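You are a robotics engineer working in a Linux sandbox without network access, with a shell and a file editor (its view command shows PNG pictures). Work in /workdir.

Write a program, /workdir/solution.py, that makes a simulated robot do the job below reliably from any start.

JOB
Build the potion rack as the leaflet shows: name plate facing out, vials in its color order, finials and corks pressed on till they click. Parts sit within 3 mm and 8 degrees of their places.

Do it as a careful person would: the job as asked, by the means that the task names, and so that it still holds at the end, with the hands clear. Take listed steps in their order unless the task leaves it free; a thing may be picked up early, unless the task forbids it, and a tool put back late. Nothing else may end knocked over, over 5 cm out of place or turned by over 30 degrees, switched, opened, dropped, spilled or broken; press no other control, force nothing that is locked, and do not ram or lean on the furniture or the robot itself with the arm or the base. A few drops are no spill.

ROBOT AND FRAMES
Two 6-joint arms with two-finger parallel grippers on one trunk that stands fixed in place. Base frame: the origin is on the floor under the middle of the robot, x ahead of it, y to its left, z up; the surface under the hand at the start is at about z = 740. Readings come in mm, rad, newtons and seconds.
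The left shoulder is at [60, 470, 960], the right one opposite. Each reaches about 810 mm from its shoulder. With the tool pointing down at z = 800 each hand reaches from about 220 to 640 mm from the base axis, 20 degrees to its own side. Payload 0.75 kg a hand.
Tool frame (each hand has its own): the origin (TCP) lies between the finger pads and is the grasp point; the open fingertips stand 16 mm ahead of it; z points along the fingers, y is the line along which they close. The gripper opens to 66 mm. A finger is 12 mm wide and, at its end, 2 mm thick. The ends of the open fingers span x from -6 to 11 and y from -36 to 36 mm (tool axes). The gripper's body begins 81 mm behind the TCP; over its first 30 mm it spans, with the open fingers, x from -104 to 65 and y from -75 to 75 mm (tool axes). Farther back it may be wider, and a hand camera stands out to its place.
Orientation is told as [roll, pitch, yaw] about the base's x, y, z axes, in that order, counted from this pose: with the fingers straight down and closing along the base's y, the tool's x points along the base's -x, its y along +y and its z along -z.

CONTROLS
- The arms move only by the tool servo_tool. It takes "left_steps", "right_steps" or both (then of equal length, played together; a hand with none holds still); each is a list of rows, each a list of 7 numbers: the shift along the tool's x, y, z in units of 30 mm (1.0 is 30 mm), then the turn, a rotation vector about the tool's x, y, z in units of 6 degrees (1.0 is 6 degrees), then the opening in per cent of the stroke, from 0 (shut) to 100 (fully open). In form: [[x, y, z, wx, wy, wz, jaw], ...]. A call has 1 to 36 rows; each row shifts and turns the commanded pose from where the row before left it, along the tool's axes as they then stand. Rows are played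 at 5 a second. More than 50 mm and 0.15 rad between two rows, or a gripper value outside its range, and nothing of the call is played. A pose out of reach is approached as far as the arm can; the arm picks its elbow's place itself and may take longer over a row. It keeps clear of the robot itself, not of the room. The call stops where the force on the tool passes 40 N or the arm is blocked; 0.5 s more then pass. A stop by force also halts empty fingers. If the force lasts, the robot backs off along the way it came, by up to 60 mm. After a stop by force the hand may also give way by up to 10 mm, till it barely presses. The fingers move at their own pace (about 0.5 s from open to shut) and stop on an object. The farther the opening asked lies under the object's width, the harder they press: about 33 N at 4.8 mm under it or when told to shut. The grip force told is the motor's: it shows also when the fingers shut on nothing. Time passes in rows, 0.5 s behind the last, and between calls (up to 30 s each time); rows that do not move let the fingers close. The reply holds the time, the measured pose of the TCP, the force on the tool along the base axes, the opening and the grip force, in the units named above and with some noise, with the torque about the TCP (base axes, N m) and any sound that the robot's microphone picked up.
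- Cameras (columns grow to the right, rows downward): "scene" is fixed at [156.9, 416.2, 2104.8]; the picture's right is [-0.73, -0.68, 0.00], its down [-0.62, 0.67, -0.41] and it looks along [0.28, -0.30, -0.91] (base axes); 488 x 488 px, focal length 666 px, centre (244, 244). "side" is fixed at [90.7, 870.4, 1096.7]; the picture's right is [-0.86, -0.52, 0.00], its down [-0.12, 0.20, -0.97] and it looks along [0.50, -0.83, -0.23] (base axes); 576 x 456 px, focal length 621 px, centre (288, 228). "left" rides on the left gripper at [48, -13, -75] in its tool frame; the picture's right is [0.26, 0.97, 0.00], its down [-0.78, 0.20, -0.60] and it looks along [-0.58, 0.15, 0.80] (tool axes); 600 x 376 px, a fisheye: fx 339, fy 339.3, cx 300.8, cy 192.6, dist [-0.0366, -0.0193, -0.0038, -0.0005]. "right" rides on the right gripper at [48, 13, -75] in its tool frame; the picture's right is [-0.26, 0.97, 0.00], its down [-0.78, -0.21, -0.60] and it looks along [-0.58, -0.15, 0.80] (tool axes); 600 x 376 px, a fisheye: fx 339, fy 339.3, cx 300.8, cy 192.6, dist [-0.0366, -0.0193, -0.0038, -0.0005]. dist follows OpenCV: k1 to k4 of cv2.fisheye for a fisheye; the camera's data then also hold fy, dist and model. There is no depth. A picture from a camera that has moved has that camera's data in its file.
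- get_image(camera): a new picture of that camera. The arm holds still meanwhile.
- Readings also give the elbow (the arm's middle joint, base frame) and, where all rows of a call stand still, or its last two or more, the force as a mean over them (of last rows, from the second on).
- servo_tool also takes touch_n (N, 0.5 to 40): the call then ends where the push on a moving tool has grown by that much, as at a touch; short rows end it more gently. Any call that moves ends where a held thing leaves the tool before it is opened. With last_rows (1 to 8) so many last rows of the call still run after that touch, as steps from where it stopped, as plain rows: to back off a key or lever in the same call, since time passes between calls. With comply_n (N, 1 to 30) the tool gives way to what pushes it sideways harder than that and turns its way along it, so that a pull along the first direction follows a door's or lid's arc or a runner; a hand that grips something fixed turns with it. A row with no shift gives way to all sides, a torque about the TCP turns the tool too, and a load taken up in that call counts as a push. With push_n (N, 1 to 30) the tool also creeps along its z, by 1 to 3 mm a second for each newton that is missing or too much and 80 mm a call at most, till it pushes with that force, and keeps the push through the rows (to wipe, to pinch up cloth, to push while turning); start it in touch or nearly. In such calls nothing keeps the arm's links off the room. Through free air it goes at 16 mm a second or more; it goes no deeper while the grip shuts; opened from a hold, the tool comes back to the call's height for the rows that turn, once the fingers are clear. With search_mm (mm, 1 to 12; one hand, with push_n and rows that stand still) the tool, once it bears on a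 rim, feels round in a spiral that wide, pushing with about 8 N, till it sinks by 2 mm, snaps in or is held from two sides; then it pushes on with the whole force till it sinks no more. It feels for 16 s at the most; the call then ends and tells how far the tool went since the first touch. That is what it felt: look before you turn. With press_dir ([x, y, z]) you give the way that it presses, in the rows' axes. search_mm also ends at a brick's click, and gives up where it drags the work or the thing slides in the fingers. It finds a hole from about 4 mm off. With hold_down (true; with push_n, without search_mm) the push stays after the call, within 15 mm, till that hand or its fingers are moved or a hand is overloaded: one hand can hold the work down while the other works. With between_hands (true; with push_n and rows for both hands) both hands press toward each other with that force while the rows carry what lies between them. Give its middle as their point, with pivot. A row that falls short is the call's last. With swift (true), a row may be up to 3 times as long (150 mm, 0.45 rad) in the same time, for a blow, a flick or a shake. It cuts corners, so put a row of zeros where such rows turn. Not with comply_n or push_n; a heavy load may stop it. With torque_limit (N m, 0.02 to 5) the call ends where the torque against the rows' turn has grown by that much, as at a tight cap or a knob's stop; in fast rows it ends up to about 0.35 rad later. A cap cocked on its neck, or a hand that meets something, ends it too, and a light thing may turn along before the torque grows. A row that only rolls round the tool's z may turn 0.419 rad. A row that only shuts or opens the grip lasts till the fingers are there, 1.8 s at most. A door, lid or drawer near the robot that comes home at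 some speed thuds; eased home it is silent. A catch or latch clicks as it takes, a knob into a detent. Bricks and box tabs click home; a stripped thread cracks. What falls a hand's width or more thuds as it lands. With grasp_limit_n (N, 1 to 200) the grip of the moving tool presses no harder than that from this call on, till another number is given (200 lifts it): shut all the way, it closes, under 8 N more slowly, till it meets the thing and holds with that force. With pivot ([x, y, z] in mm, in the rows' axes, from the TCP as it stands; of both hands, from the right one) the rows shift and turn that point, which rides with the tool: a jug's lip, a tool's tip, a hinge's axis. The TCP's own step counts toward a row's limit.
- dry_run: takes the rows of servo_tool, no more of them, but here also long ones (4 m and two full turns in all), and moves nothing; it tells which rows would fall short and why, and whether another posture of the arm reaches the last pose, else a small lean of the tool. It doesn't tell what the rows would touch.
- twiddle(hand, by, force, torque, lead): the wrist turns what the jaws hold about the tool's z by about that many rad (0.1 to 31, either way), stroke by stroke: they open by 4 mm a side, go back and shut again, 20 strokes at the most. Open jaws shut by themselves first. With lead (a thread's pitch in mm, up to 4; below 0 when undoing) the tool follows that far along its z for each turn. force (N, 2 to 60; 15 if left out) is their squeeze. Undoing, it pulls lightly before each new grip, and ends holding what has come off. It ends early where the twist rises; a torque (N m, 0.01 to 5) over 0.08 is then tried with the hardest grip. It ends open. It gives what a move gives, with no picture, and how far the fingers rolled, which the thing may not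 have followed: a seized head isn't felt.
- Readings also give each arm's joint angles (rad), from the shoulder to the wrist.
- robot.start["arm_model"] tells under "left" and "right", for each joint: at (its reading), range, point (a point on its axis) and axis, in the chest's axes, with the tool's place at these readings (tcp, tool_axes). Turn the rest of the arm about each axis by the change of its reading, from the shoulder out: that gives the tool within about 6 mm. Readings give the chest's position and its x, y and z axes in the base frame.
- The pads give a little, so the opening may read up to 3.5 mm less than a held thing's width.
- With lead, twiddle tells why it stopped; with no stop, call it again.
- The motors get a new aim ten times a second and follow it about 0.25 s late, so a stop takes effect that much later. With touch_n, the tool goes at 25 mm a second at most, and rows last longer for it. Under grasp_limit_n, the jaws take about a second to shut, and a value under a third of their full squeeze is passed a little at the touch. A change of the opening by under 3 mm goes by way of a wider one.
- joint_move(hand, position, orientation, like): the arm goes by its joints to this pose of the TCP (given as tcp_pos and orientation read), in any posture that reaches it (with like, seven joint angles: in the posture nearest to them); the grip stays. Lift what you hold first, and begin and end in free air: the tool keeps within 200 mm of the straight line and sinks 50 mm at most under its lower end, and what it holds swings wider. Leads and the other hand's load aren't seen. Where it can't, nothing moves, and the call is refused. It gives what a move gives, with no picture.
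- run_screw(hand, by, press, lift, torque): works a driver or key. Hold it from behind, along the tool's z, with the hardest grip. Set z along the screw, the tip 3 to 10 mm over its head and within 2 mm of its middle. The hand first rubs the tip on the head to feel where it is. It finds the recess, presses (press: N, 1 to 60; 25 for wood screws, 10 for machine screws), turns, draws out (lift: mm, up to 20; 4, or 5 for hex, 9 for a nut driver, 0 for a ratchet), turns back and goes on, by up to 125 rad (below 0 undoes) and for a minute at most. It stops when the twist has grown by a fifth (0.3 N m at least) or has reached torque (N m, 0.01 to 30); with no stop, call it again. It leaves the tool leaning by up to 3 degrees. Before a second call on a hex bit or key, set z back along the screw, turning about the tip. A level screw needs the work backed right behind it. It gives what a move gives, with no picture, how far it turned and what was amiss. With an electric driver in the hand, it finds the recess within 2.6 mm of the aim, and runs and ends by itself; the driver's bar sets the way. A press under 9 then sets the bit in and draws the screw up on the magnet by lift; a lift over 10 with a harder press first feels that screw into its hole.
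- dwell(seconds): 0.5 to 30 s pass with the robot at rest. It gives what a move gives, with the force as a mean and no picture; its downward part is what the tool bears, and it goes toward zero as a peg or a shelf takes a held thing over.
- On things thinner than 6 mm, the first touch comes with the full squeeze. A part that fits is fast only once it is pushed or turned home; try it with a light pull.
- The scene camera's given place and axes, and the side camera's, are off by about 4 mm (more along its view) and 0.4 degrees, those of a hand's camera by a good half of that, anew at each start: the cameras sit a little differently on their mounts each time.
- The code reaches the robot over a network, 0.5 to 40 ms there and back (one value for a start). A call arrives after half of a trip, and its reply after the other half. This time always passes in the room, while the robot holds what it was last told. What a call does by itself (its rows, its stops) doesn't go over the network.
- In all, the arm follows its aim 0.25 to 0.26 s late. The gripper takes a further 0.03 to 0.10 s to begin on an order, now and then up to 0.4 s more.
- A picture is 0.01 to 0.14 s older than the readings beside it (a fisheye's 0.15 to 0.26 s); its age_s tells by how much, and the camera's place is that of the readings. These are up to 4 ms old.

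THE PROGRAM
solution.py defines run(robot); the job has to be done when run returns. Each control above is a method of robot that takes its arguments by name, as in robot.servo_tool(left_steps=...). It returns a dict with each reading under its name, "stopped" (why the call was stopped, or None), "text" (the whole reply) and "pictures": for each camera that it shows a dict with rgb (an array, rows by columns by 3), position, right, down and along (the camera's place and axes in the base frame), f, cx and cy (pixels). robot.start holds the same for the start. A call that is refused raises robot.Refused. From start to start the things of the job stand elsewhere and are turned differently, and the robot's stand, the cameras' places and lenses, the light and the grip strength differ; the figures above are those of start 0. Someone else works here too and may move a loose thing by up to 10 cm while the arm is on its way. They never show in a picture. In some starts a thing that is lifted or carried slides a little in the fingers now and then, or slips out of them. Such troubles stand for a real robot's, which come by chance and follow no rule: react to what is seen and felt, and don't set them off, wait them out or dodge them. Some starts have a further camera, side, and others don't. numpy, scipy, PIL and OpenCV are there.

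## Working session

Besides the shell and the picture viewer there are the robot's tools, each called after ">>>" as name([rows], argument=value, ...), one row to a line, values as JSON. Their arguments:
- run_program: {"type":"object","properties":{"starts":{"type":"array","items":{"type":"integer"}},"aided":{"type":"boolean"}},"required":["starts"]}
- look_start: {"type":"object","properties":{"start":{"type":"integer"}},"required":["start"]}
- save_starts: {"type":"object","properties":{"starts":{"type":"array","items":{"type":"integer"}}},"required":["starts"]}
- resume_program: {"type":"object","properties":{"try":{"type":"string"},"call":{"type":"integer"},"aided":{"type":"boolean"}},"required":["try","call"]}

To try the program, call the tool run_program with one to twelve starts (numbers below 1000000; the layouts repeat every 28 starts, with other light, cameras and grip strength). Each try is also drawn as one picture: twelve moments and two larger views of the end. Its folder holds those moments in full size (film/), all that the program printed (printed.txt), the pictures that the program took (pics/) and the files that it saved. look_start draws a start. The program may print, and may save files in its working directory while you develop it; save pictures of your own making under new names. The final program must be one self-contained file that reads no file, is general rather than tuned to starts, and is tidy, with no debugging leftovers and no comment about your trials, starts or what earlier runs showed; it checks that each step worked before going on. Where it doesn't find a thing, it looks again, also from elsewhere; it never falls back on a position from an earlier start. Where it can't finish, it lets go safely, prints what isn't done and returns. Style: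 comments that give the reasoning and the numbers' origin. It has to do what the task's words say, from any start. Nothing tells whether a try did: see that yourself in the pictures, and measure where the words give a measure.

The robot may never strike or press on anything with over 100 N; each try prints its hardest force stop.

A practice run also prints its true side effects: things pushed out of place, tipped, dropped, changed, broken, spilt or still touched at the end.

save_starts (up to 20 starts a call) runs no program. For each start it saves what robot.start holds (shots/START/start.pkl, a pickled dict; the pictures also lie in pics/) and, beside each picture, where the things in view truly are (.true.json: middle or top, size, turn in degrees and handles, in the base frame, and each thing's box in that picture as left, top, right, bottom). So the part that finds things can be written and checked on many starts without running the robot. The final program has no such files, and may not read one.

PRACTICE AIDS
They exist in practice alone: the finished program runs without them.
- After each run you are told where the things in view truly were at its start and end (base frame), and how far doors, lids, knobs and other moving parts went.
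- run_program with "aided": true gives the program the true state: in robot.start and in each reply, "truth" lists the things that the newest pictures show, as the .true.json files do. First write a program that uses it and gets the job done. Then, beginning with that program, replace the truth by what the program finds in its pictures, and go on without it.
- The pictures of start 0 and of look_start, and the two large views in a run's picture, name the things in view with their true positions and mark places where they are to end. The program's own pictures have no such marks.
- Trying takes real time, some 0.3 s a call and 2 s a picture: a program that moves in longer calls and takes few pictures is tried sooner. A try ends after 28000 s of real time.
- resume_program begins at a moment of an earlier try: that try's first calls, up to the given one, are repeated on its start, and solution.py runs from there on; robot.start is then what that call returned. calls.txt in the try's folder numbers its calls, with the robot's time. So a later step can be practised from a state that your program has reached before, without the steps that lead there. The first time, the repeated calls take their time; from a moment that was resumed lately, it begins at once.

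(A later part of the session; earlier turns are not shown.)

```bash
cd /workdir && cat src/00_head.py src/20_kit.py src/40_arm.py
```

```text
"""Build the potion rack: name plate, posts, rail, finials, vials, corks.

All lengths are mm and all angles rad, unless a name or a comment says degrees.
"World" is the frame of the work board: its origin lies under the middle of the rack base's
row of holes, x points away from the robot, y to its left, and z is the height over the floor.
"""
import collections
import contextlib
import copy
import functools
import itertools
import re

import cv2
import numpy as np
from scipy.spatial.transform import Rotation

DEG = np.pi / 180
UP = np.array([0.0, 0.0, 1.0])


# ---------------------------------------------------------------------------------------------
# Poses, as 4 x 4 matrices
# ---------------------------------------------------------------------------------------------

def norm(v):
    return np.linalg.norm(v, axis=-1)


def unit(v):
    v = np.asarray(v, float)
    return v / (norm(v)[..., None] + 1e-12)


def angle_between(a, b):
    return float(np.arccos(np.clip(unit(a) @ unit(b), -1, 1)))


def wrap(a):
    return (a + np.pi) % (2 * np.pi) - np.pi


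def rot_about(axis, a):
    """The rotation about a coordinate axis; like the next few, it takes arrays of angles or poses too."""
    i, j, R = (axis + 1) % 3, (axis + 2) % 3, np.zeros((*np.shape(a), 3, 3))
    R[..., axis, axis], R[..., i, i], R[..., j, j], R[..., j, i], R[..., i, j] = 1, np.cos(a), np.cos(a), np.sin(a), -np.sin(a)
    return R


rot_x, rot_y, rot_z = (functools.partial(rot_about, axis) for axis in range(3))


def rot(vector):
    return cv2.Rodrigues(np.array(vector, float))[0]


def rot_vector(R):
    return Rotation.from_matrix(R).as_rotvec()


def pose(position=(0, 0, 0), R=np.eye(3)):
    T = np.zeros((*np.broadcast_shapes(np.shape(position)[:-1], R.shape[:-2]), 4, 4))
    T[..., :3, :3], T[..., :3, 3], T[..., 3, 3] = R, position, 1
    return T


def turned(R):
    return pose(R=R)


def inverse(T):
    return pose(-T[:3, :3].T @ T[:3, 3], T[:3, :3].T)


def apply(T, points):
    moved = np.asarray(points, float) @ T[..., :3, :3].swapaxes(-1, -2)
    return moved + (T[:3, 3] if T.ndim == 2 else T[..., None, :3, 3])


def shifted(T, by):
    return pose(T[..., :3, 3] + by, T[..., :3, :3])


def motion(step, pivot):
    """The rigid motion that turns by step[3:] about the pivot and then shifts by step[:3]."""
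    R = rot(step[3:])
    return pose(pivot + step[:3] - R @ pivot, R)


def difference(A, B):
    """Shift and rotation vector that take pose B to pose A."""
    return np.r_[A[:3, 3] - B[:3, 3], rot_vector(A[:3, :3] @ B[:3, :3].T)]


def turn_onto(a, b):
    """The smallest rotation that takes direction a to direction b."""
    axis = np.cross(a, b)
    return rot(unit(axis if norm(axis) > 1e-9 else np.cross(a, (0.3, 0.9, 0.1))) * angle_between(a, b))


def spread(shift, turn):
    """Covariance of a pose from its standard deviations along and about x, y, z."""
    return np.diag(np.r_[np.broadcast_to(shift, 3), np.broadcast_to(turn, 3)] ** 2 + 1e-10)


# ---------------------------------------------------------------------------------------------
# The kit and the work place. Sizes and colours are measured from pictures of them.
# ---------------------------------------------------------------------------------------------

MAT = Material((190, 203, 205), (185, 198, 200), (0.012, 0.011, 0.2))
TABLE = Material((195, 172, 128), (185, 163, 121), (0.026, 0.012, 0.2))
PINE = Material((208, 177, 129), (175, 147, 104), (0.035, 0.018, 0.3))
WALNUT = Material((150, 114, 82), (120, 91, 65), (0.045, 0.018, 0.3))
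DARK_WOOD = Material((130, 95, 66), (81, 59, 40), (0.06, 0.02, 0.22))
CORK = Material((190, 152, 98), (145, 113, 71), (0.028, 0.014, 0.3))
BRASS = Material((190, 135, 25), (138, 98, 21), (0.18, 0.045, 0.2))
BLACK = Material((45, 45, 45), (36, 34, 31), (0.06, 0.04, 0.3))
INK = Material((85, 75, 60), (55, 48, 38), (0.06, 0.04, 0.3))
PAPER = Material((235, 235, 228), (215, 215, 207), (0.04, 0.02, 0.2))
CLUTTER = Material((130, 110, 80), (120, 103, 76), (0.2, 0.12, 0.5))        # whatever else there is
POTIONS = dict(red=Material((200, 55, 50), (128, 58, 52), (0.2, 0.08, 0.2)),
               yellow=Material((215, 185, 40), (160, 133, 44), (0.24, 0.045, 0.22)),
               green=Material((55, 155, 70), (60, 108, 59), (0.19, 0.1, 0.18)),
               blue=Material((50, 98, 195), (58, 81, 124), (0.19, 0.07, 0.22)),
               purple=Material((130, 68, 175), (93, 63, 111), (0.2, 0.06, 0.2)))

TABLE_Z, MAT_Z, BASE_Z = 740.0, 751.0, 769.0
TABLE_EDGE = -204.0
SEAT_Y = 43.0 * np.array([2, 1, 0, -1, -2])     # the leaflet's order, red to purple, runs left to right
POST_Y = np.array([122.0, -122.0])
SLOT_X = -40.0


def bar(x, y, top, material, **cuts):
    return Thing('bar', [Block(x, y, (MAT_Z, top), material, **cuts)])


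def basket(side):
    """A cloth basket beside the board, with round corners; the cloth is heaped over its rim."""
    def span(near, far):
        return sorted((side * near, side * far))
    body = [Block((63, 307), span(388, 651), (TABLE_Z, 786), CLUTTER),
            Block((92, 278), span(359, 651), (TABLE_Z, 786), CLUTTER),
            Block((90, 280), span(390, 620), (786, 820), CLUTTER, top=((130, 240), span(440, 570)))]
    corner = Lathe([(TABLE_Z, 29), (786, 29)], CLUTTER)
    return [Thing('basket', body)] + [Thing('basket', [corner], pose((x, side * 388, 0))) for x in (92, 278)]


TABLE_TOP = Thing('table', [Block((TABLE_EDGE, 600), (-650, 650), (705, TABLE_Z), TABLE, pitch=None)])
BOARD = Thing('board', [Block((-153, 163), (-329, 329), (TABLE_Z, MAT_Z - 1), PINE, pitch=None)])
WORK_MAT = Thing('board', [Block((-150.3, 160.6), (-326.1, 326.1), (MAT_Z - 1, MAT_Z), MAT)])
HOLDERS = [bar((90.3, 150.3), (105.2, 114.8), 761, PINE), bar((90.3, 150.3), (-64.8, -55.2), 761, PINE),
           bar((78.3, 102.2), (-255, -155), 759, PINE),
           bar((-135, 145), (-305.3, -275.3), 758.7, PINE, holes=[(5 + 60 * i, -290.3, 7.7, 4) for i in range(-2, 3)]),
           bar((-140, 150), (268, 312), 767, PINE, holes=[(5 + 60 * i, 290, 14, 13) for i in range(-2, 3)]),
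           bar((-85, 25), (195, 225), 764, PINE, holes=[(x, 210, 5.6, 10) for x in (5, -65)])]
FIXTURES = [TABLE_TOP, BOARD, WORK_MAT, *HOLDERS]
BASKETS = basket(1) + basket(-1)
# An A3 card that leans back by 30 degrees behind the board; the pose is where the search begins.
LEAFLET = Thing('leaflet', [Block((0, 2), (-210, 210), (0, 297), PAPER, pitch=6.0)],
                pose((220, 0, TABLE_Z + 1), rot_y(30 * DEG)))

BASE = bar((-53, 35), (-140, 140), BASE_Z, WALNUT, slots=[((SLOT_X - 2.9, SLOT_X + 2.9), (-40.5, 40.5))],
           holes=[(0, y, 13.7, 3) for y in SEAT_Y] + [(0, y, 5.2, 12) for y in POST_Y])
RAIL = Thing('rail', [Block((-22, 22), (-140, 140), (0, 8), WALNUT,
                            holes=[(0, y, 13.7, 8) for y in SEAT_Y] + [(0, y, 5.2, 8) for y in POST_Y])],
             pose((120, 25, 761)))
PLAQUE = Block((-2.5, 2.5), (-40, 40), (0, 34), BRASS)
LABEL = Block((-2.7, -2.4), (-36, 36), (11, 31), INK, pitch=3.0)        # the name, on the face that looks out
PLATE = Thing('plate', [PLAQUE], pose((90, -205, 754)), looks=[PLAQUE, LABEL])
POST = Thing('post', [Lathe([(0, 3.5), (1.5, 4.6), (11, 4.6), (11, 9.8), (17.5, 9.8), (19, 7.6), (25, 9), (31.5, 9.6),
                             (35.5, 8.9), (39, 7.2), (40.5, 9.8), (48, 9.8), (48, 4.6), (64.5, 4.6), (66, 3.4)],
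                            DARK_WOOD)])
FINIAL = Thing('finial', [Lathe([(0, 11), (13.5, 12), (21, 10), (27, 6.3), (30.2, 2.6), (31, 0.5)], BRASS)])
STOPPER = Thing('cork', [Lathe([(0, 4.8), (3, 6.3), (10, 6.5), (10, 10.4), (23, 10.5), (24, 9.6)], CORK)])
VIALS = {name: Thing(name, [Lathe([(0, 13), (72, 13), (77, 9.7), (88, 10.3)], MAT)],
                     looks=[Lathe([(2.5, 10.6), (66, 10.6)], potion)])
         for name, potion in POTIONS.items()}
ROUND_PARTS = [*VIALS.values(), *[FINIAL] * 2, *[POST] * 2, *[STOPPER] * 5]
ROUND = {part.kind: part for part in ROUND_PARTS}


def fingers(opening):
    """The two fingers in the tool's frame: wedges from the knuckles to 16 mm ahead of the TCP."""
    def across(side, inner, outer):
        return sorted((side * (opening / 2 + inner), side * (opening / 2 + outer)))
    shapes = []
    for side in (-1, 1):
        shapes.append(Block((-24.3, 20.3), across(side, 6, 29.3), (-45, 16), BLACK,
                            top=((-1.8, 8.1), across(side, 0, 2.3)), pitch=1.0))
        shapes.append(Block((-29, 31), across(side, 4, 28), (-80, -41), BLACK, pitch=None))
    return Thing('fingers', shapes)


# The rest of the hand: its body, the camera (on one side or the other) and the block across from it.
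HAND_BODY = [Block(x, y, z, BLACK, pitch=None) for x, y, z in (((-36, 28), (-75, 75), (-150, -81)),
                                                             ((28, 67), (-26, 26), (-112, -71)),
                                                             ((-104, -36), (-23, 23), (-152, -104)),
                                                             ((-38, 38), (-38, 38), (-230, -150)))]


LIMB = Thing('limb', [Lathe([(0, 42), (300, 42)], BLACK)])
TRUNK = Thing('trunk', [Block((-200, 100), (-350, 350), (0, 1300), BLACK, pitch=None)])       # in the base frame


@functools.cache
def hand(opening):
    return Thing('hand', [*fingers(opening).shapes, *HAND_BODY])


def ground(places, things):
    """The height of the board and the bars on it at these places (x, y), down to the floors of their holes."""
    height = np.full(places.shape[:-1], TABLE_Z)
    for thing in (t for t in things if t.kind in ('board', 'bar')):
        block, at = thing.shapes[0], (places[..., :2] - thing.T[:2, 3]) @ thing.T[:2, :2]
        height = np.where(((at > block.corners[0, :2]) & (at < block.corners[2, :2])).all(-1), block.z[1], height)
        for x, y, radius, depth in block.holes:
            height = height - depth * (norm(at - (x, y)) < radius)
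    return height


# ---------------------------------------------------------------------------------------------
# An arm. Its joints: turn about the upright, shoulder, elbow, forearm roll, wrist bend, wrist roll.
# ---------------------------------------------------------------------------------------------

# Link lengths from robot.start['arm_model']; the upper arm is cranked by 60 mm.
UPPER_ARM, CRANK, FOREARM, HAND = np.hypot(300, 60), np.arctan2(60, 300), 300.0, 199.7
# The joint ranges less a reserve for corrections. They also keep the elbow and the wrist from
# coming straight, where a small move of the tool takes a large move of the joints.
LOWEST = np.array([-2.0, -1.2, 0.38, -2.6, 0.22, -2.9])
HIGHEST = np.array([2.0, 1.19, 2.75, 2.6, 2.05, 2.9])
FINGERS_DOWN = np.diag([-1.0, 1.0, -1.0])
FULL_OPENING = 66.0


def links(q):
    """The elbow, the wrist and the tool's pose, from the shoulder."""
    q = np.moveaxis(q, -1, 0)
    plane = rot_z(q[0])
    elbow = (plane @ rot_y(q[1] + CRANK))[..., 2] * UPPER_ARM
    forearm = plane @ rot_y(q[1] + q[2])
    wrist = elbow + forearm[..., 2] * FOREARM
    R = forearm @ rot_z(q[3]) @ rot_y(q[4]) @ rot_z(q[5])
    return elbow, wrist, pose(wrist + R[..., 2] * HAND, R)


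def joints_for(T):
    """The joints that give the tool this pose, or the stretched arm where it is out of reach."""
    wrist = T[..., :3, 3] - T[..., :3, 2] * HAND
    turn = np.arctan2(wrist[..., 1], wrist[..., 0])
    bend = np.arccos(np.clip((norm(wrist) ** 2 - UPPER_ARM ** 2 - FOREARM ** 2) / (2 * UPPER_ARM * FOREARM), -1, 1))
    lean = (np.arctan2(norm(wrist[..., :2]), wrist[..., 2])
            - np.arctan2(FOREARM * np.sin(bend), UPPER_ARM + FOREARM * np.cos(bend)))
    M = (rot_z(turn) @ rot_y(lean + bend)).swapaxes(-1, -2) @ T[..., :3, :3]
    return np.stack([turn, lean - CRANK, bend + CRANK, np.arctan2(M[..., 1, 2], M[..., 0, 2]),
                     np.arccos(np.clip(M[..., 2, 2], -1, 1)), np.arctan2(M[..., 2, 1], -M[..., 2, 0])], -1)


def reserve(q):
    """How far the joints are inside their ranges."""
    return np.minimum(q - LOWEST, HIGHEST - q).min(-1)


def pointing(heading, tilt):
    """The tool's axes with the fingers tilted from straight down towards a heading, the camera behind them."""
    return rot_z(heading) @ rot_y(-tilt) @ FINGERS_DOWN


def lead(q, direction):
    """How far the command stands ahead of a joint that has just moved in that direction (+1, -1).

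    Measured on slow ramps. Friction and sag grow with the load, so with the reach of the wrist.
    """
    far = (norm(links(q)[1][:2]) - 390) / 170
    forward = np.array([0.1, 0.5 - 0.35 * max(far, -0.3), 0.4 + 0.15 * far, 0.15, 0.15, 0.2])
    backward = np.array([0.1, 0.9 + 0.85 * max(far, -0.7), 0.4 - 0.2 * far, 0.15, 0.15, 0.2])
    return DEG * ((forward - backward) + direction * (forward + backward)) / 2


# A joint at rest breaks free this much beyond its lead, and then jumps by about as much.
STICK = DEG * np.array([0.15, 0.3, 0.3, 0.3, 0.3, 0.3])
# N mm for each rad that the command lies beyond a blocked joint; measured by pushing on the board.
STIFFNESS = 1000 * np.array([90, 310, 360, 70, 68, 25])


class Setback(Exception):
    """Something went otherwise than planned, so that the step has to be taken up anew."""


def slopes_of(function, x):
    """How the pose that a function gives changes with each of its arguments."""
    here = function(x)
    return np.array([difference(function(x + 1e-5 * e), here) / 1e-5 for e in np.eye(len(x))]).T


class Arm:
    """Moves one arm, and learns from its camera where its tool truly is.

    The readings are off as if each joint had an offset and the shoulder stood elsewhere. `errors`
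    holds these (6 and 3 numbers), the camera's error on its mount (6), what is left over in the
    present posture (6) and how far the rack has slid (6). A Kalman filter refines them with each
    picture of the board.
    """
    MOUNT, LEFT_OVER, SLIDE = slice(9, 15), slice(15, 21), slice(21, 27)
    LEFT_OVER_SPREAD = spread(0.6, 0.2 * DEG)

    def __init__(self, robot, side, base):
        self.robot, self.side, self.base, self.other = robot, side, base, None
        self.sign = 1 if side == 'left' else -1
        self.shoulder = np.add(robot.start['chest position'], robot.start['arm_model'][side]['point'][1])
        self.note(robot.start)
        self.aim, self.jaw, self.load, self.sounds = self.q.copy(), self.opening, None, []
        camera = View(robot.start['pictures'][side]).T
        self.nominal_mount = pose((47.7, -12.6 * self.sign, -74.9), self.read[:3, :3].T @ camera[:3, :3])
        # The camera's place is reckoned from the same joints as the tool's, but with an offset of its own.
        self.offset = (camera - self.read @ self.nominal_mount)[:3, 3]
        self.errors = np.zeros(27)
        self.doubt = np.diag(np.r_[[2.2 * DEG] * 6, 10, 10, 6, [2.5] * 3, [0.3 * DEG] * 3, [0] * 12] ** 2)
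        self.doubt[self.LEFT_OVER, self.LEFT_OVER] = self.LEFT_OVER_SPREAD
        self.looked_from = self.q

    def note(self, reply):
        R = Rotation.from_euler('xyz', reply[self.side + '_orientation']).as_matrix() @ FINGERS_DOWN
        self.read = pose(reply[self.side + '_tcp_pos'], R)
        self.q = joints_for(shifted(self.read, -self.shoulder))
        self.opening, self.reply = reply[self.side + '_width'], reply

    @property
    def snapped(self):
        """Whether the load was heard to snap on, and not to pop off again."""
        return bool(self.sounds) and self.sounds[-1] != 'pop'

    # Where things truly are

    def tool(self, q=None, errors=None):
        """The tool's true pose in the world at the joint readings q."""
        q, e = self.q if q is None else q, self.errors if errors is None else errors
        return self.base @ shifted(links(q + e[:6])[2], self.shoulder + e[6:9]) @ motion(e[self.LEFT_OVER], 0 * UP)

    def joints(self, T):
        """The joint readings at which the tool truly has the pose T."""
        e = self.errors
        T = inverse(self.base) @ T @ inverse(motion(e[self.LEFT_OVER], 0 * UP))
        return joints_for(shifted(T, -self.shoulder - e[6:9])) - e[:6]

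    def limbs(self, q):
        """Shoulder, elbow and wrist in the world."""
        elbow, wrist, _ = links(q + self.errors[:6])
        return apply(self.base, self.shoulder + np.stack([0 * elbow, elbow, wrist], -2))

    @property
    def held(self):
        """The load where it is in the world; `load` itself has its pose in the tool's frame."""
        return self.load.at(self.tool() @ self.load.T)

    @property
    def things(self):
        """The arm as it stands, with its load."""
        bones = [LIMB.at(pose(a, turn_onto(UP, unit(b - a)))) for a, b in itertools.pairwise(self.limbs(self.q))]
        return [hand(round(self.opening)).at(self.tool()), *bones] + ([self.held] if self.load else [])

    def mount(self, errors):
        return motion(errors[self.MOUNT], self.nominal_mount[:3, 3]) @ self.nominal_mount

    def learn(self, camera, view, movers, scenery):
        """Fit things of known pose in the view, and correct the errors that `camera` depends on."""
        J = slopes_of(camera, self.errors)
        cov = J @ self.doubt @ J.T
        cov = (cov + cov.T) / 2
        fit = Fit([view], movers, scenery, view.eye, cov)
        fit.good = fit.share > 0.5 and fit.count * fit.share ** 2 > 22
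        if fit.good:
            seen, before = inverse(fit.M) @ view.T, self.errors
            for _ in range(3):
                J = slopes_of(camera, self.errors)
                gain = self.doubt @ J.T @ np.linalg.inv(J @ self.doubt @ J.T)
                self.errors = before + gain @ (difference(seen, camera(self.errors)) + J @ (self.errors - before))
            # Half of the information only: the sizes of the things are a little off as well.
            self.doubt = np.linalg.solve(np.eye(27) + self.doubt @ J.T @ fit.info @ J / 2, self.doubt)
        return fit

    def look(self, rack, scenery):
        """A picture from this hand, set right in the world by the fixtures and the rack that it shows."""
        view = View(self.robot.get_image(camera=self.side)['pictures'][self.side])
        q = joints_for(shifted(view.T @ inverse(self.nominal_mount), -self.shoulder - self.offset))
        fade = np.exp(-0.02 - norm(q - self.looked_from) / 0.4)
        keep = np.r_[np.ones(15), np.full(6, fade), np.zeros(6)]
        self.errors, self.doubt, self.looked_from = keep * self.errors, np.outer(keep, keep) * self.doubt, q
        self.doubt[self.LEFT_OVER, self.LEFT_OVER] += (1 - fade ** 2) * self.LEFT_OVER_SPREAD
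        self.doubt[self.SLIDE, self.SLIDE] = rack.doubt

        def camera(errors):
            return self.tool(q, errors) @ self.mount(errors)

        def slide(errors):
            return motion(errors[self.SLIDE], rack.base.centre)

        def set_right():
            own = [fingers(self.opening)] + ([self.load] if self.load else [])
            view.T, view.own = camera(self.errors), [t.at(self.tool(q) @ t.T) for t in own]

        set_right()
        view.balance([*FIXTURES, *rack.things, *scenery])
        board = self.learn(camera, view, FIXTURES, [*rack.things, *scenery])
        set_right()
        frame = self.learn(lambda errors: inverse(slide(errors)) @ camera(errors), view, rack.things[:5],
                           [*FIXTURES, *rack.things[5:], *scenery])      # up to the rail: long, sharp edges
        view.sure = board.good or frame.good
        view.fits = board, frame    #dev
        rack.T, rack.doubt = slide(self.errors) @ rack.T, self.doubt[self.SLIDE, self.SLIDE].copy()
        set_right()
        return view

    def learn_mount(self, view):
        """The fingers in the picture tell how the camera sits on the hand."""
        view = view.moved(self.mount(self.errors) @ inverse(view.T))
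        view.own = []
        return self.learn(self.mount, view, [fingers(self.opening)], [])

    # Moving

    def play(self, aims, jaw=None, **options):
        """Send the commanded joints as rows."""
        self.jaw = self.jaw if jaw is None else jaw
        rows, ends = [], []
        for aim in aims:
            last = ends[-1] if ends else self.aim
            step = difference(links(aim)[2], links(last)[2])
            pieces = int(max(norm(step[:3]) / 42, norm(step[3:]) / 0.13)) + 1      # under the row limits
            for a, b in itertools.pairwise(np.linspace(last, aim, pieces + 1)):
                step = inverse(links(a)[2]) @ links(b)[2]
                rows.append([*(step[:3, 3] / 30).tolist(), *(rot_vector(step[:3, :3]) / (6 * DEG)).tolist(),
                             float(np.clip(100 * self.jaw / FULL_OPENING, 0, 100))])
                ends.append(b)
        for first in range(0, len(rows), 36):
            self.note(self.robot.servo_tool(**{self.side + '_steps': rows[first:first + 36]}, **options))
            self.other.note(self.reply)         # a resting arm creeps, by a few mm in all
            self.sounds += re.findall(r'\b(?:snap|click|pop)\b', self.reply['text'])
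            self.aim = ends[first:first + 36][-1]
            if self.reply['stopped']:
                self.aim = self.q.copy()        # a stop puts the command on the reading
                raise Setback(f"the {self.side} arm stopped: {self.reply['stopped']}")

    def follow(self, path, jaw=None, speed=36.0, **options):
        """Go through a path of joint readings, at up to `speed` mm a row, easing in and out."""
        path, start = np.array([self.q, *path]), self.q
        steps = np.array([difference(links(b)[2], links(a)[2]) for a, b in itertools.pairwise(path)])
        turns = np.maximum(norm(steps[:, 3:]), 0.7 * abs(np.diff(path, axis=0)).max(1))
        length = np.r_[0, np.cumsum(np.maximum(norm(steps[:, :3]), 300 * turns) / speed + 1e-9)]
        count = int(length[-1] + 2.5)
        pace = np.minimum(np.minimum(np.arange(count) + 0.7, np.arange(count)[::-1] + 0.4), 2)
        at = np.cumsum(pace) / pace.sum() * length[-1]
        targets = np.array([np.interp(at, length, column) for column in path.T]).T
        # A joint that is to move gets its lead at once, so that all start together.
        ahead, aims = self.aim - self.q, []
        coming = np.r_[targets[1:], targets[-1:]] - np.r_[[self.q], targets[:-1]]
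        for q, change in zip(targets, coming):
            ahead = np.where(abs(change) > 0.05 * DEG, lead(q, np.sign(change)), ahead)
            aims.append(q + ahead)
        self.play(aims + aims[-1:], jaw, **options)
        self.find_aim(self.q - start)

    def find_aim(self, moved):
        """The command can't be read, but in free air it lies within the friction of the reading."""
        ahead = np.clip(self.aim - self.q, lead(self.q, -1) - STICK, lead(self.q, 1) + STICK)
        self.aim = self.q + np.where(abs(moved) > DEG, (ahead + lead(self.q, np.sign(moved))) / 2, ahead)

    def line(self, T, start=None):
        """The joints along the straight way to the pose T."""
        start = self.tool() if start is None else start
        step = difference(T, start)
        count = int(max(norm(step[:3]) / 8, norm(step[3:]) / 0.05)) + 1
        return [self.joints(motion(step * k / count, start[:3, 3]) @ start) for k in range(1, count + 1)]

    def slopes(self, point):
        """How a point of the tool shifts and turns with each joint."""
        return slopes_of(lambda q: self.tool(q) @ pose(point), self.q)

    def settle(self, T, point, within, slant=UP, tries=6):
        """Trim the pose till a point of the tool is `within` (3 mm, 3 degrees) of its place, or of
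        the slanting line through it.

        Each joint that moves adds a jump of its own, so the fewest and finest joints are used.
        """
        weigh = np.diag(1 / np.multiply(within, (1, 1, 1, DEG, DEG, DEG)))
        weigh[:2, 2] = -slant[:2] / slant[2] / within[:2]
        for _ in range(tries):
            miss = weigh @ difference(T @ pose(point), self.tool() @ pose(point))
            if abs(miss).max() < 1:
                break
            J = weigh @ self.slopes(point)
            best, change = miss @ miss, None
            for used in itertools.islice(itertools.product((0, 1), repeat=6), 1, None):
                step = np.linalg.lstsq(J * used, miss, rcond=1e-6)[0]
                step = np.sign(step) * np.maximum(abs(step), 0.8 * STICK) * used
                cost = norm(miss - J @ step) ** 2 + norm(norm(J.T) * used * STICK / 2.5) ** 2
                if cost < best:
                    best, change = cost, step
            if change is None:
                break
            # Small steps need the full breakaway lead for a moment.
            aim = np.where(change != 0, self.q + change + lead(self.q, np.sign(change)), self.aim)
            aim = np.where(change * (aim - self.aim) > 0, aim, self.aim + change / 2)
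            start = self.q
            self.play([aim, aim])
            self.find_aim(self.q - start)
        return abs(weigh @ difference(T @ pose(point), self.tool() @ pose(point))).max()

    def feel(self, point, stations):
        """Move a point of the tool through stations (mm aside, mm down, rows), aside by the first
        joint alone and down by the shoulder alone. The other joints stay stuck, and the shoulder
        only ever goes down: so friction, worth 10 N either way, never adds to the push."""
        J, aims, last = self.slopes(point), [], np.zeros(2)
        for *station, rows in stations:
            turns = np.array(station) / (norm(J[:3, 0]), -J[2, 1])
            ahead = lead(self.q, np.r_[np.sign(turns[0] - last[0]), np.ones(5)])[:2]
            aims += [np.r_[self.q[:2] + ahead + turn, self.aim[2:]] for turn in np.linspace(last, turns, rows + 1)[1:]]
            last = turns
        self.play(aims)

    def press(self, T, point, force):
        """Press a point of the tool straight down, at the pose T. Each joint gets the command that
        its share of the load calls for; a command that is merely lower would push outwards as well."""
        q, give = self.joints(T), -force * self.slopes(point)[2] / STIFFNESS
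        aim = q + give + lead(q, np.clip(give / (0.3 * DEG), -1, 1))
        self.play([(self.aim + aim) / 2, aim, aim])

    def relax(self):
        """Take the push off, so that the hand doesn't jump when it lets go."""
        self.play([self.q + lead(self.q, 0)] * 2)

    def grip(self, jaw):
        self.play([self.aim], jaw)
```

```bash
cd /workdir && cat src/50_cell.py src/60_plan.py
```

```text
# ---------------------------------------------------------------------------------------------
# Both arms among the things: room, routes, and where to look from
# ---------------------------------------------------------------------------------------------

WAY_ROOM = 12.0     # kept from all things on the way: a moving hand strays by up to 5 mm
ARM_ROOM = 45.0     # kept from the other arm: nearer, the robot's own guard pushes the two apart
# For the left hand: x, y, z, and heading and tilt in degrees. With their mirror images for the
# right hand, these show each place on and round the board from two sides or more.
SURVEY = [(-180, 100, 960, -15, 0), (-180, 250, 940, -75, 12), (20, 330, 940, -80, 12), (60, 450, 940, -90, 12),
          (-50, 260, 940, 15, 0), (-130, 450, 940, -90, 12), (-225, 330, 940, 0, 0)]
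PARK = (-230, 480, 1000, 0, 0)


@functools.cache
def hand_shell(opening):
    """Points all over the hand, and the room that each needs; the fingertips' place is known best."""
    points = np.vstack([shape.shell(6 if shape.z[1] > 0 else 13) for shape in hand(opening).shapes])
    return points, np.interp(-points[:, 2], (0, 80), (0, 4))


def room(tools, opening, things, far, load=None):
    """For each pose of the tool: the room between the things and the hand with its load, up to `far`."""
    points, need = hand_shell(round(opening))
    if load:
        shell = apply(load.T, load.shapes[0].shell(6))
        points, need = np.vstack([points, shell]), np.r_[need, np.zeros(len(shell))]
    return np.concatenate([np.minimum((gaps(apply(some, points), things, far + 4) - need).min(-1), far)
                           for some in np.array_split(tools, len(tools) // 60 + 1)])


def sight_info(sight):
    """A picture fixes a place across its line of sight only: to 0.2 mm, or worse from over 250 mm."""
    return (np.eye(3) - np.outer(unit(sight), unit(sight))) * (min(250 / norm(sight), 1) / 0.2) ** 2


def mirrored(arm, x, y, z, heading, tilt):
    return pose((x, arm.sign * y, z), pointing(arm.sign * heading * DEG, tilt * DEG))


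class Rack:
    """The base with the parts that are `built` onto it, in its own frame. It only lies on the mat
    and slides under a push of 5 to 10 N, so its pose T is followed in every picture."""

    def __init__(self):
        self.T, self.built, self.doubt = np.eye(4), [], spread((1, 1, 0), (0, 0, 0.3 * DEG))

    def placed(self, part):
        return part.at(self.T @ part.T)

    @property
    def base(self):
        return self.placed(BASE)

    @property
    def things(self):
        return [self.placed(part) for part in (BASE, *self.built)]

    def pushed(self):
        self.doubt = self.doubt + spread((2.5, 2.5, 0), (0, 0, 0.8 * DEG))


class Cell:
    """The arms and what is known of the things: the rack, `loose` parts, and `lost` ones, which
    keep the pose where they last were."""

    def __init__(self, robot, base):
        self.robot, self.base = robot, base
        self.arms = [Arm(robot, side, base) for side in ('left', 'right')]
        self.arms[0].other, self.arms[1].other = self.arms[::-1]
        self.arms[0].sounds = self.arms[1].sounds
        self.furniture = [*BASKETS, TRUNK.at(base)]
        self.rack, self.loose, self.lost = Rack(), [RAIL, PLATE], list(ROUND_PARTS)

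    def things(self, *without):
        return [t for t in (*FIXTURES, *self.rack.things, *self.furniture, *self.loose) if t not in without]

    def look(self, arm):
        return arm.look(self.rack, [*self.furniture, *self.loose, *arm.other.things])

    # Moving

    def apart(self, arm, q):
        """For each posture: the room between this arm and the other one."""
        things, (_, elbow, wrist) = arm.other.things, np.moveaxis(arm.limbs(q), -2, 0)
        forearm = np.linspace(elbow, wrist, 6, axis=1)
        shell = apply(arm.tool(q), hand_shell(round(FULL_OPENING))[0][::5])
        return np.minimum(gaps(shell, things, 2 * ARM_ROOM).min(1), gaps(forearm, things, 3 * ARM_ROOM).min(1) - 42)

    def route(self, arm, T, opening, descend=True):
        """Straight up, across by the joints, and straight down, as low as the things allow: what
        slips out of the fingers then falls least. Gives the joints and the room along the way."""
        things, rises, ends = self.things(), np.arange(0, 260, 6.0), []

        def rooms(q):
            return room(arm.tool(q), opening, things, 40, arm.load)

        for end in (arm.tool(), T):
            q = np.clip(arm.joints(shifted(end, rises[:, None] * UP)), LOWEST - 0.08, HIGHEST + 0.02)
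            ends.append((q, rooms(q), end[2, 3] + rises))
        tried = None
        # An empty hand crosses over the height of a vial: someone may have put one in its way.
        crosses = not arm.load and norm((T - arm.tool())[:2, 3]) > 60
        for height in np.arange(MAT_Z + 120 * crosses, 1060, 15):
            tops = [np.argmax((free >= WAY_ROOM) & (z >= height)) for _, free, z in ends]
            if tops == tried:
                continue
            tried, (up, down) = tops, [(q[:top + 1], free[:top + 1]) for (q, free, _), top in zip(ends, tops)]
            across = np.linspace(up[0][-1], down[0][-1], int(abs(up[0][-1] - down[0][-1]).max() / 0.025) + 2)
            across = across, rooms(across)
            if across[1].min() >= WAY_ROOM - 1:
                legs = [up, across] + descend * [(down[0][::-1], down[1][::-1])]
                return [np.concatenate(column) for column in zip(*legs)]
        return None

    def passes(self, arm, path):
        """Whether the path keeps off the other arm, or at least gets no nearer than it begins."""
        apart = self.apart(arm, path[::2])
        return apart.min() >= min(ARM_ROOM, apart[0] - 3)

    def travel(self, arm, route, jaw):
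        path, free = route
        # Slow where it is tight, and a little before: the arm trails its command and cuts corners.
        free = np.min([np.roll(np.r_[free, free[-1:], free[:1]], k) for k in (-1, 0, 1)], 0)[:-2]
        arm.follow(path, jaw, np.clip(4 + 0.8 * free, 7, 36))

    def move(self, arm, T, jaw=None, descend=True):
        """Go to a pose, or with descend=False only to where there is room over it."""
        route = self.route(arm, T, max(arm.opening, jaw or 0), descend)
        if not route:
            raise Setback(f'no way for the {arm.side} hand')
        if not self.passes(arm, route[0]):
            self.park(arm.other)
        self.travel(arm, route, jaw)

    def rise(self, arm, more=0.0):
        """Straight up out of a tight place, and then some more."""
        self.move(arm, shifted(arm.tool(), more * UP), descend=False)

    def park(self, arm):
        route = self.route(arm, mirrored(arm, *PARK), FULL_OPENING)
        if not route or arm.load:
            raise Setback(f"the {arm.side} hand can't make way")
        self.travel(arm, route, FULL_OPENING)

    # Looking

    def vantage(self, arm, points, doubt, seen=(), distances=(230, 290)):
        """Take the arm to where a picture tells most of the points' place, whose covariance is
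        `doubt`. The `seen` thing is the one that they lie on."""
        R = pointing(*np.meshgrid(np.arange(-180, 180, 15) * DEG, np.array([0, 15, 30]) * DEG)).reshape(-1, 3, 3)
        camera, target = turned(R) @ arm.nominal_mount, points.mean(0)
        sight = camera[:, :3, :3] @ unit((0, -0.1, 1))          # over the picture's middle, off the fingers
        q = arm.joints(np.vstack([pose(target - d * sight - camera[:, :3, 3], R) for d in distances]))
        q = np.vstack([arm.q, q[reserve(q) > 0.03]])
        good = room(arm.tool(q), FULL_OPENING, self.things(), 20) >= 20
        q = q[good & (self.apart(arm, q) > ARM_ROOM + 15)]
        blinds = [t for t in (*self.things(), *arm.other.things) if t.kind == 'hand' or t.distance(target) > 1]
        costs = []
        for joints in q:
            camera = arm.tool(joints) @ arm.nominal_mount
            rays, at = points - camera[:3, 3], apply(inverse(camera), target)
            shown = np.mean(trace(blinds, camera[:3, 3], unit(rays))[0] > norm(rays) - 3)
            shown *= abs(at[0]) < 0.6 * at[2] and -0.4 * at[2] < at[1] < 0.2 * at[2]
            left = np.linalg.inv(np.linalg.inv(doubt) + sight_info(rays.mean(0)) * shown ** 2)
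            costs.append(np.log(np.diag(left) @ (1, 1, 0.3)) + 0.25 * abs(joints - arm.q).max() ** 0.5
                         if shown else np.inf)
        for k in np.argsort(costs)[:12]:
            if np.isinf(costs[k]):
                break
            if (q[k] == arm.q).all():
                return True
            route = self.route(arm, arm.tool(q[k]), FULL_OPENING)
            if route and self.passes(arm, route[0]):
                self.travel(arm, route, FULL_OPENING)
                return True
        return False

    def survey(self):
        """Look over the whole place with both hands. This also teaches the arms their errors."""
        views = []
        self.park(self.arms[1])
        for arm in self.arms:
            for k, place in enumerate(SURVEY):
                with contextlib.suppress(Setback):      # the other places make up for one that is barred
                    self.move(arm, mirrored(arm, *place), FULL_OPENING)
                views.append(self.look(arm))
                if k < 3:
                    arm.learn_mount(views[-1])
        if not any(thing.kind == 'leaflet' for thing in self.furniture):
            scene = View(self.robot.get_image(camera='scene')['pictures']['scene']).moved(self.base)
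            scene.balance(self.things())
            self.furniture.append(find_leaflet([*views, scene]))
        self.update(views)

    def search(self, place):
        """Look round a place from three sides."""
        views, info = [], np.eye(3) / 10
        points = np.r_[place[:2], MAT_Z + 25] + circle_samples(0 * UP, 40, 8)[:, :3]
        for arm in sorted(self.arms, key=lambda arm: -arm.sign * place[1]):
            if len(views) < 3 and arm.other.things[0].distance(points).min() < 250:
                self.park(arm.other)
            while len(views) < 3 and self.vantage(arm, points, np.linalg.inv(info), distances=(260, 330)):
                if views and norm(views[-1].eye - apply(arm.tool(), arm.nominal_mount[:3, 3])) < 20:
                    break
                views.append(self.look(arm))
                info += sight_info(points.mean(0) - views[-1].eye)
        if views:
            self.update(views, place, 140)

    def lose(self, part):
        self.loose.remove(part)
        self.lost.append(part)

    def missing(self, part, views):
        """Whether the views show that a round part is no longer where it was."""
        agreement, seen = Hunt(part, views, self.things(part)).agreement(part)
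        return seen > 0.5 and agreement < 0.1

    def update(self, views, around=None, within=np.inf):
        """Strike off the loose parts that the views show to be gone, and look for all that are lost."""
        for part in list(self.loose):
            if part.kind in ROUND and (around is None or norm(part.centre - around) < within) \
                    and self.missing(part, views):
                self.lose(part)
        wanted = [ROUND[part.kind] for part in self.lost if part.kind in ROUND]
        for part in find_parts(wanted, views, self.things(), around, within):
            self.lost.remove(min((p for p in self.lost if p.kind == part.kind),
                                 key=lambda p: norm(p.centre - part.centre)))
            self.loose.append(part)


# ---------------------------------------------------------------------------------------------
# Planning: how to hold a part, and whether to set it down on the way for a better hold
# ---------------------------------------------------------------------------------------------

PAD = np.array([3.0, 0.0, 9.0])     # the middle of the pads' ends, in the tool's frame
REGRASP = 3.5                       # what setting down and taking anew costs; a tilt of 30 degrees costs 1


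class Holds:
    """The ways to hold a kind of part: G are its poses in the tool's frame, `spins` the turns of
    the part that change nothing. `points` are where the pads may lie, each with a cost."""

    def __init__(self, part, width, opening, points, headings, tilts, spins):
        ways = [(pose(PAD) @ inverse(pose(point[:3], pointing(heading * DEG, tilt * DEG))), point[3])
                for point in points for heading in headings for tilt in tilts]
        self.G, self.costs = (np.array(column, float) for column in zip(*ways))
        self.tools = turned(rot_z(np.arange(spins) * 2 * np.pi / spins))[:, None] @ np.linalg.inv(self.G)
        self.width, self.opening = width, opening
        self.costs[room(self.tools[0], opening, [part.at(np.eye(4))], 5) < 0.5] = np.inf


@functools.cache
def holds(kind):
    """Round parts are held at their widest, high enough for the fingertips to clear the seat; the
    jaws come 6 to 7 mm off on each side. The rail is held between an end and its outermost hole: the
    jaws then close along it, so that the hand can tilt outwards, which it must to reach that far."""
    if kind == 'plate':
        return Holds(PLATE, 5.5, 24, [(0, 0, 26, 0)], (90, -90), np.arange(-45, 46, 7.5), 1)
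    if kind == 'rail':
        ends = [(0, y, z, 2 * (z - 8.4)) for y in (-119, 119) for z in (8.4, 9.2, 10)]
        return Holds(RAIL, 43, 56, ends, (0,), np.arange(0, 46, 5), 1)
    width, heights = dict(post=(19.6, [(32, 0)]), finial=(24.2, [(14, 0)]), cork=(21.1, [(21, 0), (13, 0.5)])).get(
        kind, (26, [(63, 0), (42, 0.5)]))
    return Holds(ROUND[kind], width, width + 13, [(0, 0, *h) for h in heights], (0,), np.arange(-150, 151, 7.5), 24)


def squared(part):
    """A round part's pose, spun so that its y axis is level."""
    if part.kind not in ROUND:
        return part.T
    y = unit(np.cross(UP, part.axis) + (0, 1e-6, 0))
    return pose(part.T[:3, 3], np.c_[np.cross(y, part.axis), y, part.axis])


class Site:
    """A pose of a part. For each arm and hold: the best pose of the tool there, and what it costs."""

    def __init__(self, cell, part, things, seat=None):
        self.part, self.seat, way = part, seat, holds(part.kind)
        tools = squared(part) @ way.tools
        tilt, roll = np.arccos(np.clip(-tools[..., 2, 2], -1, 1)), np.arcsin(abs(tools[..., 2, 1]))
        q, raised = (np.array([arm.joints(shifted(tools, rise * UP)) for arm in cell.arms]) for rise in (0, 50))
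        reserves = np.minimum(reserve(q), reserve(raised) + 0.06)
        # Tilted, the hand sees less of its load. With the elbow nearly straight, fine moves go astray.
        costs = ((tilt / (30 * DEG)) ** 2 + (roll / (15 * DEG)) ** 2 + way.costs / 2
                 + (np.maximum(0.12 - reserves, 0) / 0.1) ** 2
                 + (np.maximum((0.95 if seat else 0.75) - q[..., 2], 0) / (0.15 if seat else 0.2)) ** 2)
        costs[(reserves < 0) | (tilt > 76 * DEG) | (roll > 31 * DEG)] = np.inf
        if seat and part.kind in ROUND:
            costs[..., way.costs > 0] = np.inf        # the lower holds would reach into the rail or round the neck
        possible, free = np.isfinite(costs).any(0), np.zeros(tilt.shape)
        if possible.any():
            free[possible] = room(tools[possible], way.opening, things, 6)
        costs += np.where(free < 1, np.inf, ((6 - free) / 3) ** 2)
        self.costs = costs.min(1).ravel()
        self.tools = tools[costs.argmin(1), np.arange(len(way.G))].reshape(-1, 4, 4)


def free_spots(things, count=5):
    """The roomiest places on the mat, well apart from one another."""
    places = np.mgrid[-120:131:6, -270:271:6, MAT_Z + 6:MAT_Z + 7].reshape(3, -1).T
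    free = gaps(places, [t for t in things if t not in (TABLE_TOP, BOARD, WORK_MAT)], 60.0)
    free -= norm(places[..., :2] - (-100, 0)) / 40          # both hands reach the front of the middle best
    spots = []
    while len(spots) < count and free.max() > 22:
        spots.append(np.r_[places[free.argmax(), :2], MAT_Z])
        free[norm(places - spots[-1]) < 75] = 0
    return spots


def stopovers(cell, part, things, lying):
    """Sites where a round part can be stood on the mat, or laid on it in eight directions."""
    part, sites = ROUND[part.kind], []
    for spot in free_spots(things):
        poses = [pose(spot)]
        if lying:
            rest = pose(spot + part.corners[:, 0].max() * UP)
            poses = [rest @ turned(rot_z(a * DEG) @ rot_y(90 * DEG)) @ pose(-part.middle) for a in range(0, 360, 45)]
        for T in poses:
            others = [t for t in things if t not in (TABLE_TOP, BOARD, WORK_MAT)]
            if gaps(apply(T, part.shapes[0].shell(6)), others).min() > 10:
                sites.append(Site(cell, part.at(T), things))
                # A post stands on a tenon 7 mm wide, and anything that lies may roll.
                sites[-1].costs += 0.5 if lying else 1.5 * (part.kind == 'post')
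    return sites


Leg = collections.namedtuple('Leg', 'cost arm part pick site put')


def first_leg(cell, start, ends, between=()):
    """The first leg of the cheapest way to one of the ends. A leg keeps its arm and its hold; up
    to three sites in between may change them."""
    sites, costs = [*ends, *between], np.array([site.costs for site in (*ends, *between)])
    onward = np.r_[np.zeros(len(ends)), np.full(len(between), np.inf)]
    for _ in range(3):
        by_hold = (costs + onward[:, None]).min(0)
        onward[len(ends):] = REGRASP + (costs[len(ends):] + by_hold).min(1, initial=np.inf)
    total = start.costs + costs + onward[:, None]
    n, k = np.unravel_index(total.argmin(), total.shape)
    return Leg(total[n, k], cell.arms[2 * k // costs.shape[1]], start.part, start.tools[k], sites[n], sites[n].tools[k])


def cheapest(cell, part, seats, without=(), direct=False):
    """The best first leg for a part to one of the seats, as if some things weren't there."""
    things = cell.things(part, *without)
    start, ends = Site(cell, part, things), [Site(cell, cell.rack.placed(seat.part), things, seat) for seat in seats]
    leg, between = first_leg(cell, start, ends), []
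    for lying, worth in ((False, REGRASP + 1), (True, 2 * REGRASP + 2)):
        if part.kind in ROUND and leg.cost > worth and not direct:
            between += stopovers(cell, part, things, lying)
            leg = first_leg(cell, start, ends, between)
    return leg


def clearing(cell, part, seats, cost):
    """A leg that takes another loose part out of the way, if that saves enough of this cost."""
    others = [t for t in cell.loose if t.kind in ROUND and t is not part]
    ideal = cheapest(cell, part, seats, others)
    tools, opening = np.array([ideal.pick, ideal.put]), holds(part.kind).opening
    blockers = [t for t in others if room(tools, opening, [t], 5).min() < 4 or ideal.site.part.distance(t.centre) < 18]
    shadow = [hand(round(opening)).at(shifted(T, -drop * UP)) for T in tools for drop in (0, 40, 80)]
    for blocker in blockers if ideal.cost + 1.5 * REGRASP * len(blockers) < cost else ():
        things = cell.things(blocker)
        ends = stopovers(cell, blocker, [*things, *shadow, ideal.site.part], abs(blocker.axis[2]) < 0.7)
        leg = ends and first_leg(cell, Site(cell, blocker, things), ends)
        if leg and np.isfinite(leg.cost):
            return leg
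    return None


def plan(cell, parts, seats):
    """The next leg on the way of one of these like parts to one of the seats."""
    legs = sorted((cheapest(cell, part, seats, direct=True) for part in parts), key=lambda leg: leg.cost)
    for leg in legs:
        if leg.cost > REGRASP + 1:
            leg = cheapest(cell, leg.part, seats)
        if leg.cost > 2 * REGRASP:
            leg = clearing(cell, leg.part, seats, leg.cost) or leg
        if np.isfinite(leg.cost):
            return leg
    raise Setback(f'no way to bring the {parts[0].kind} to its place')
```

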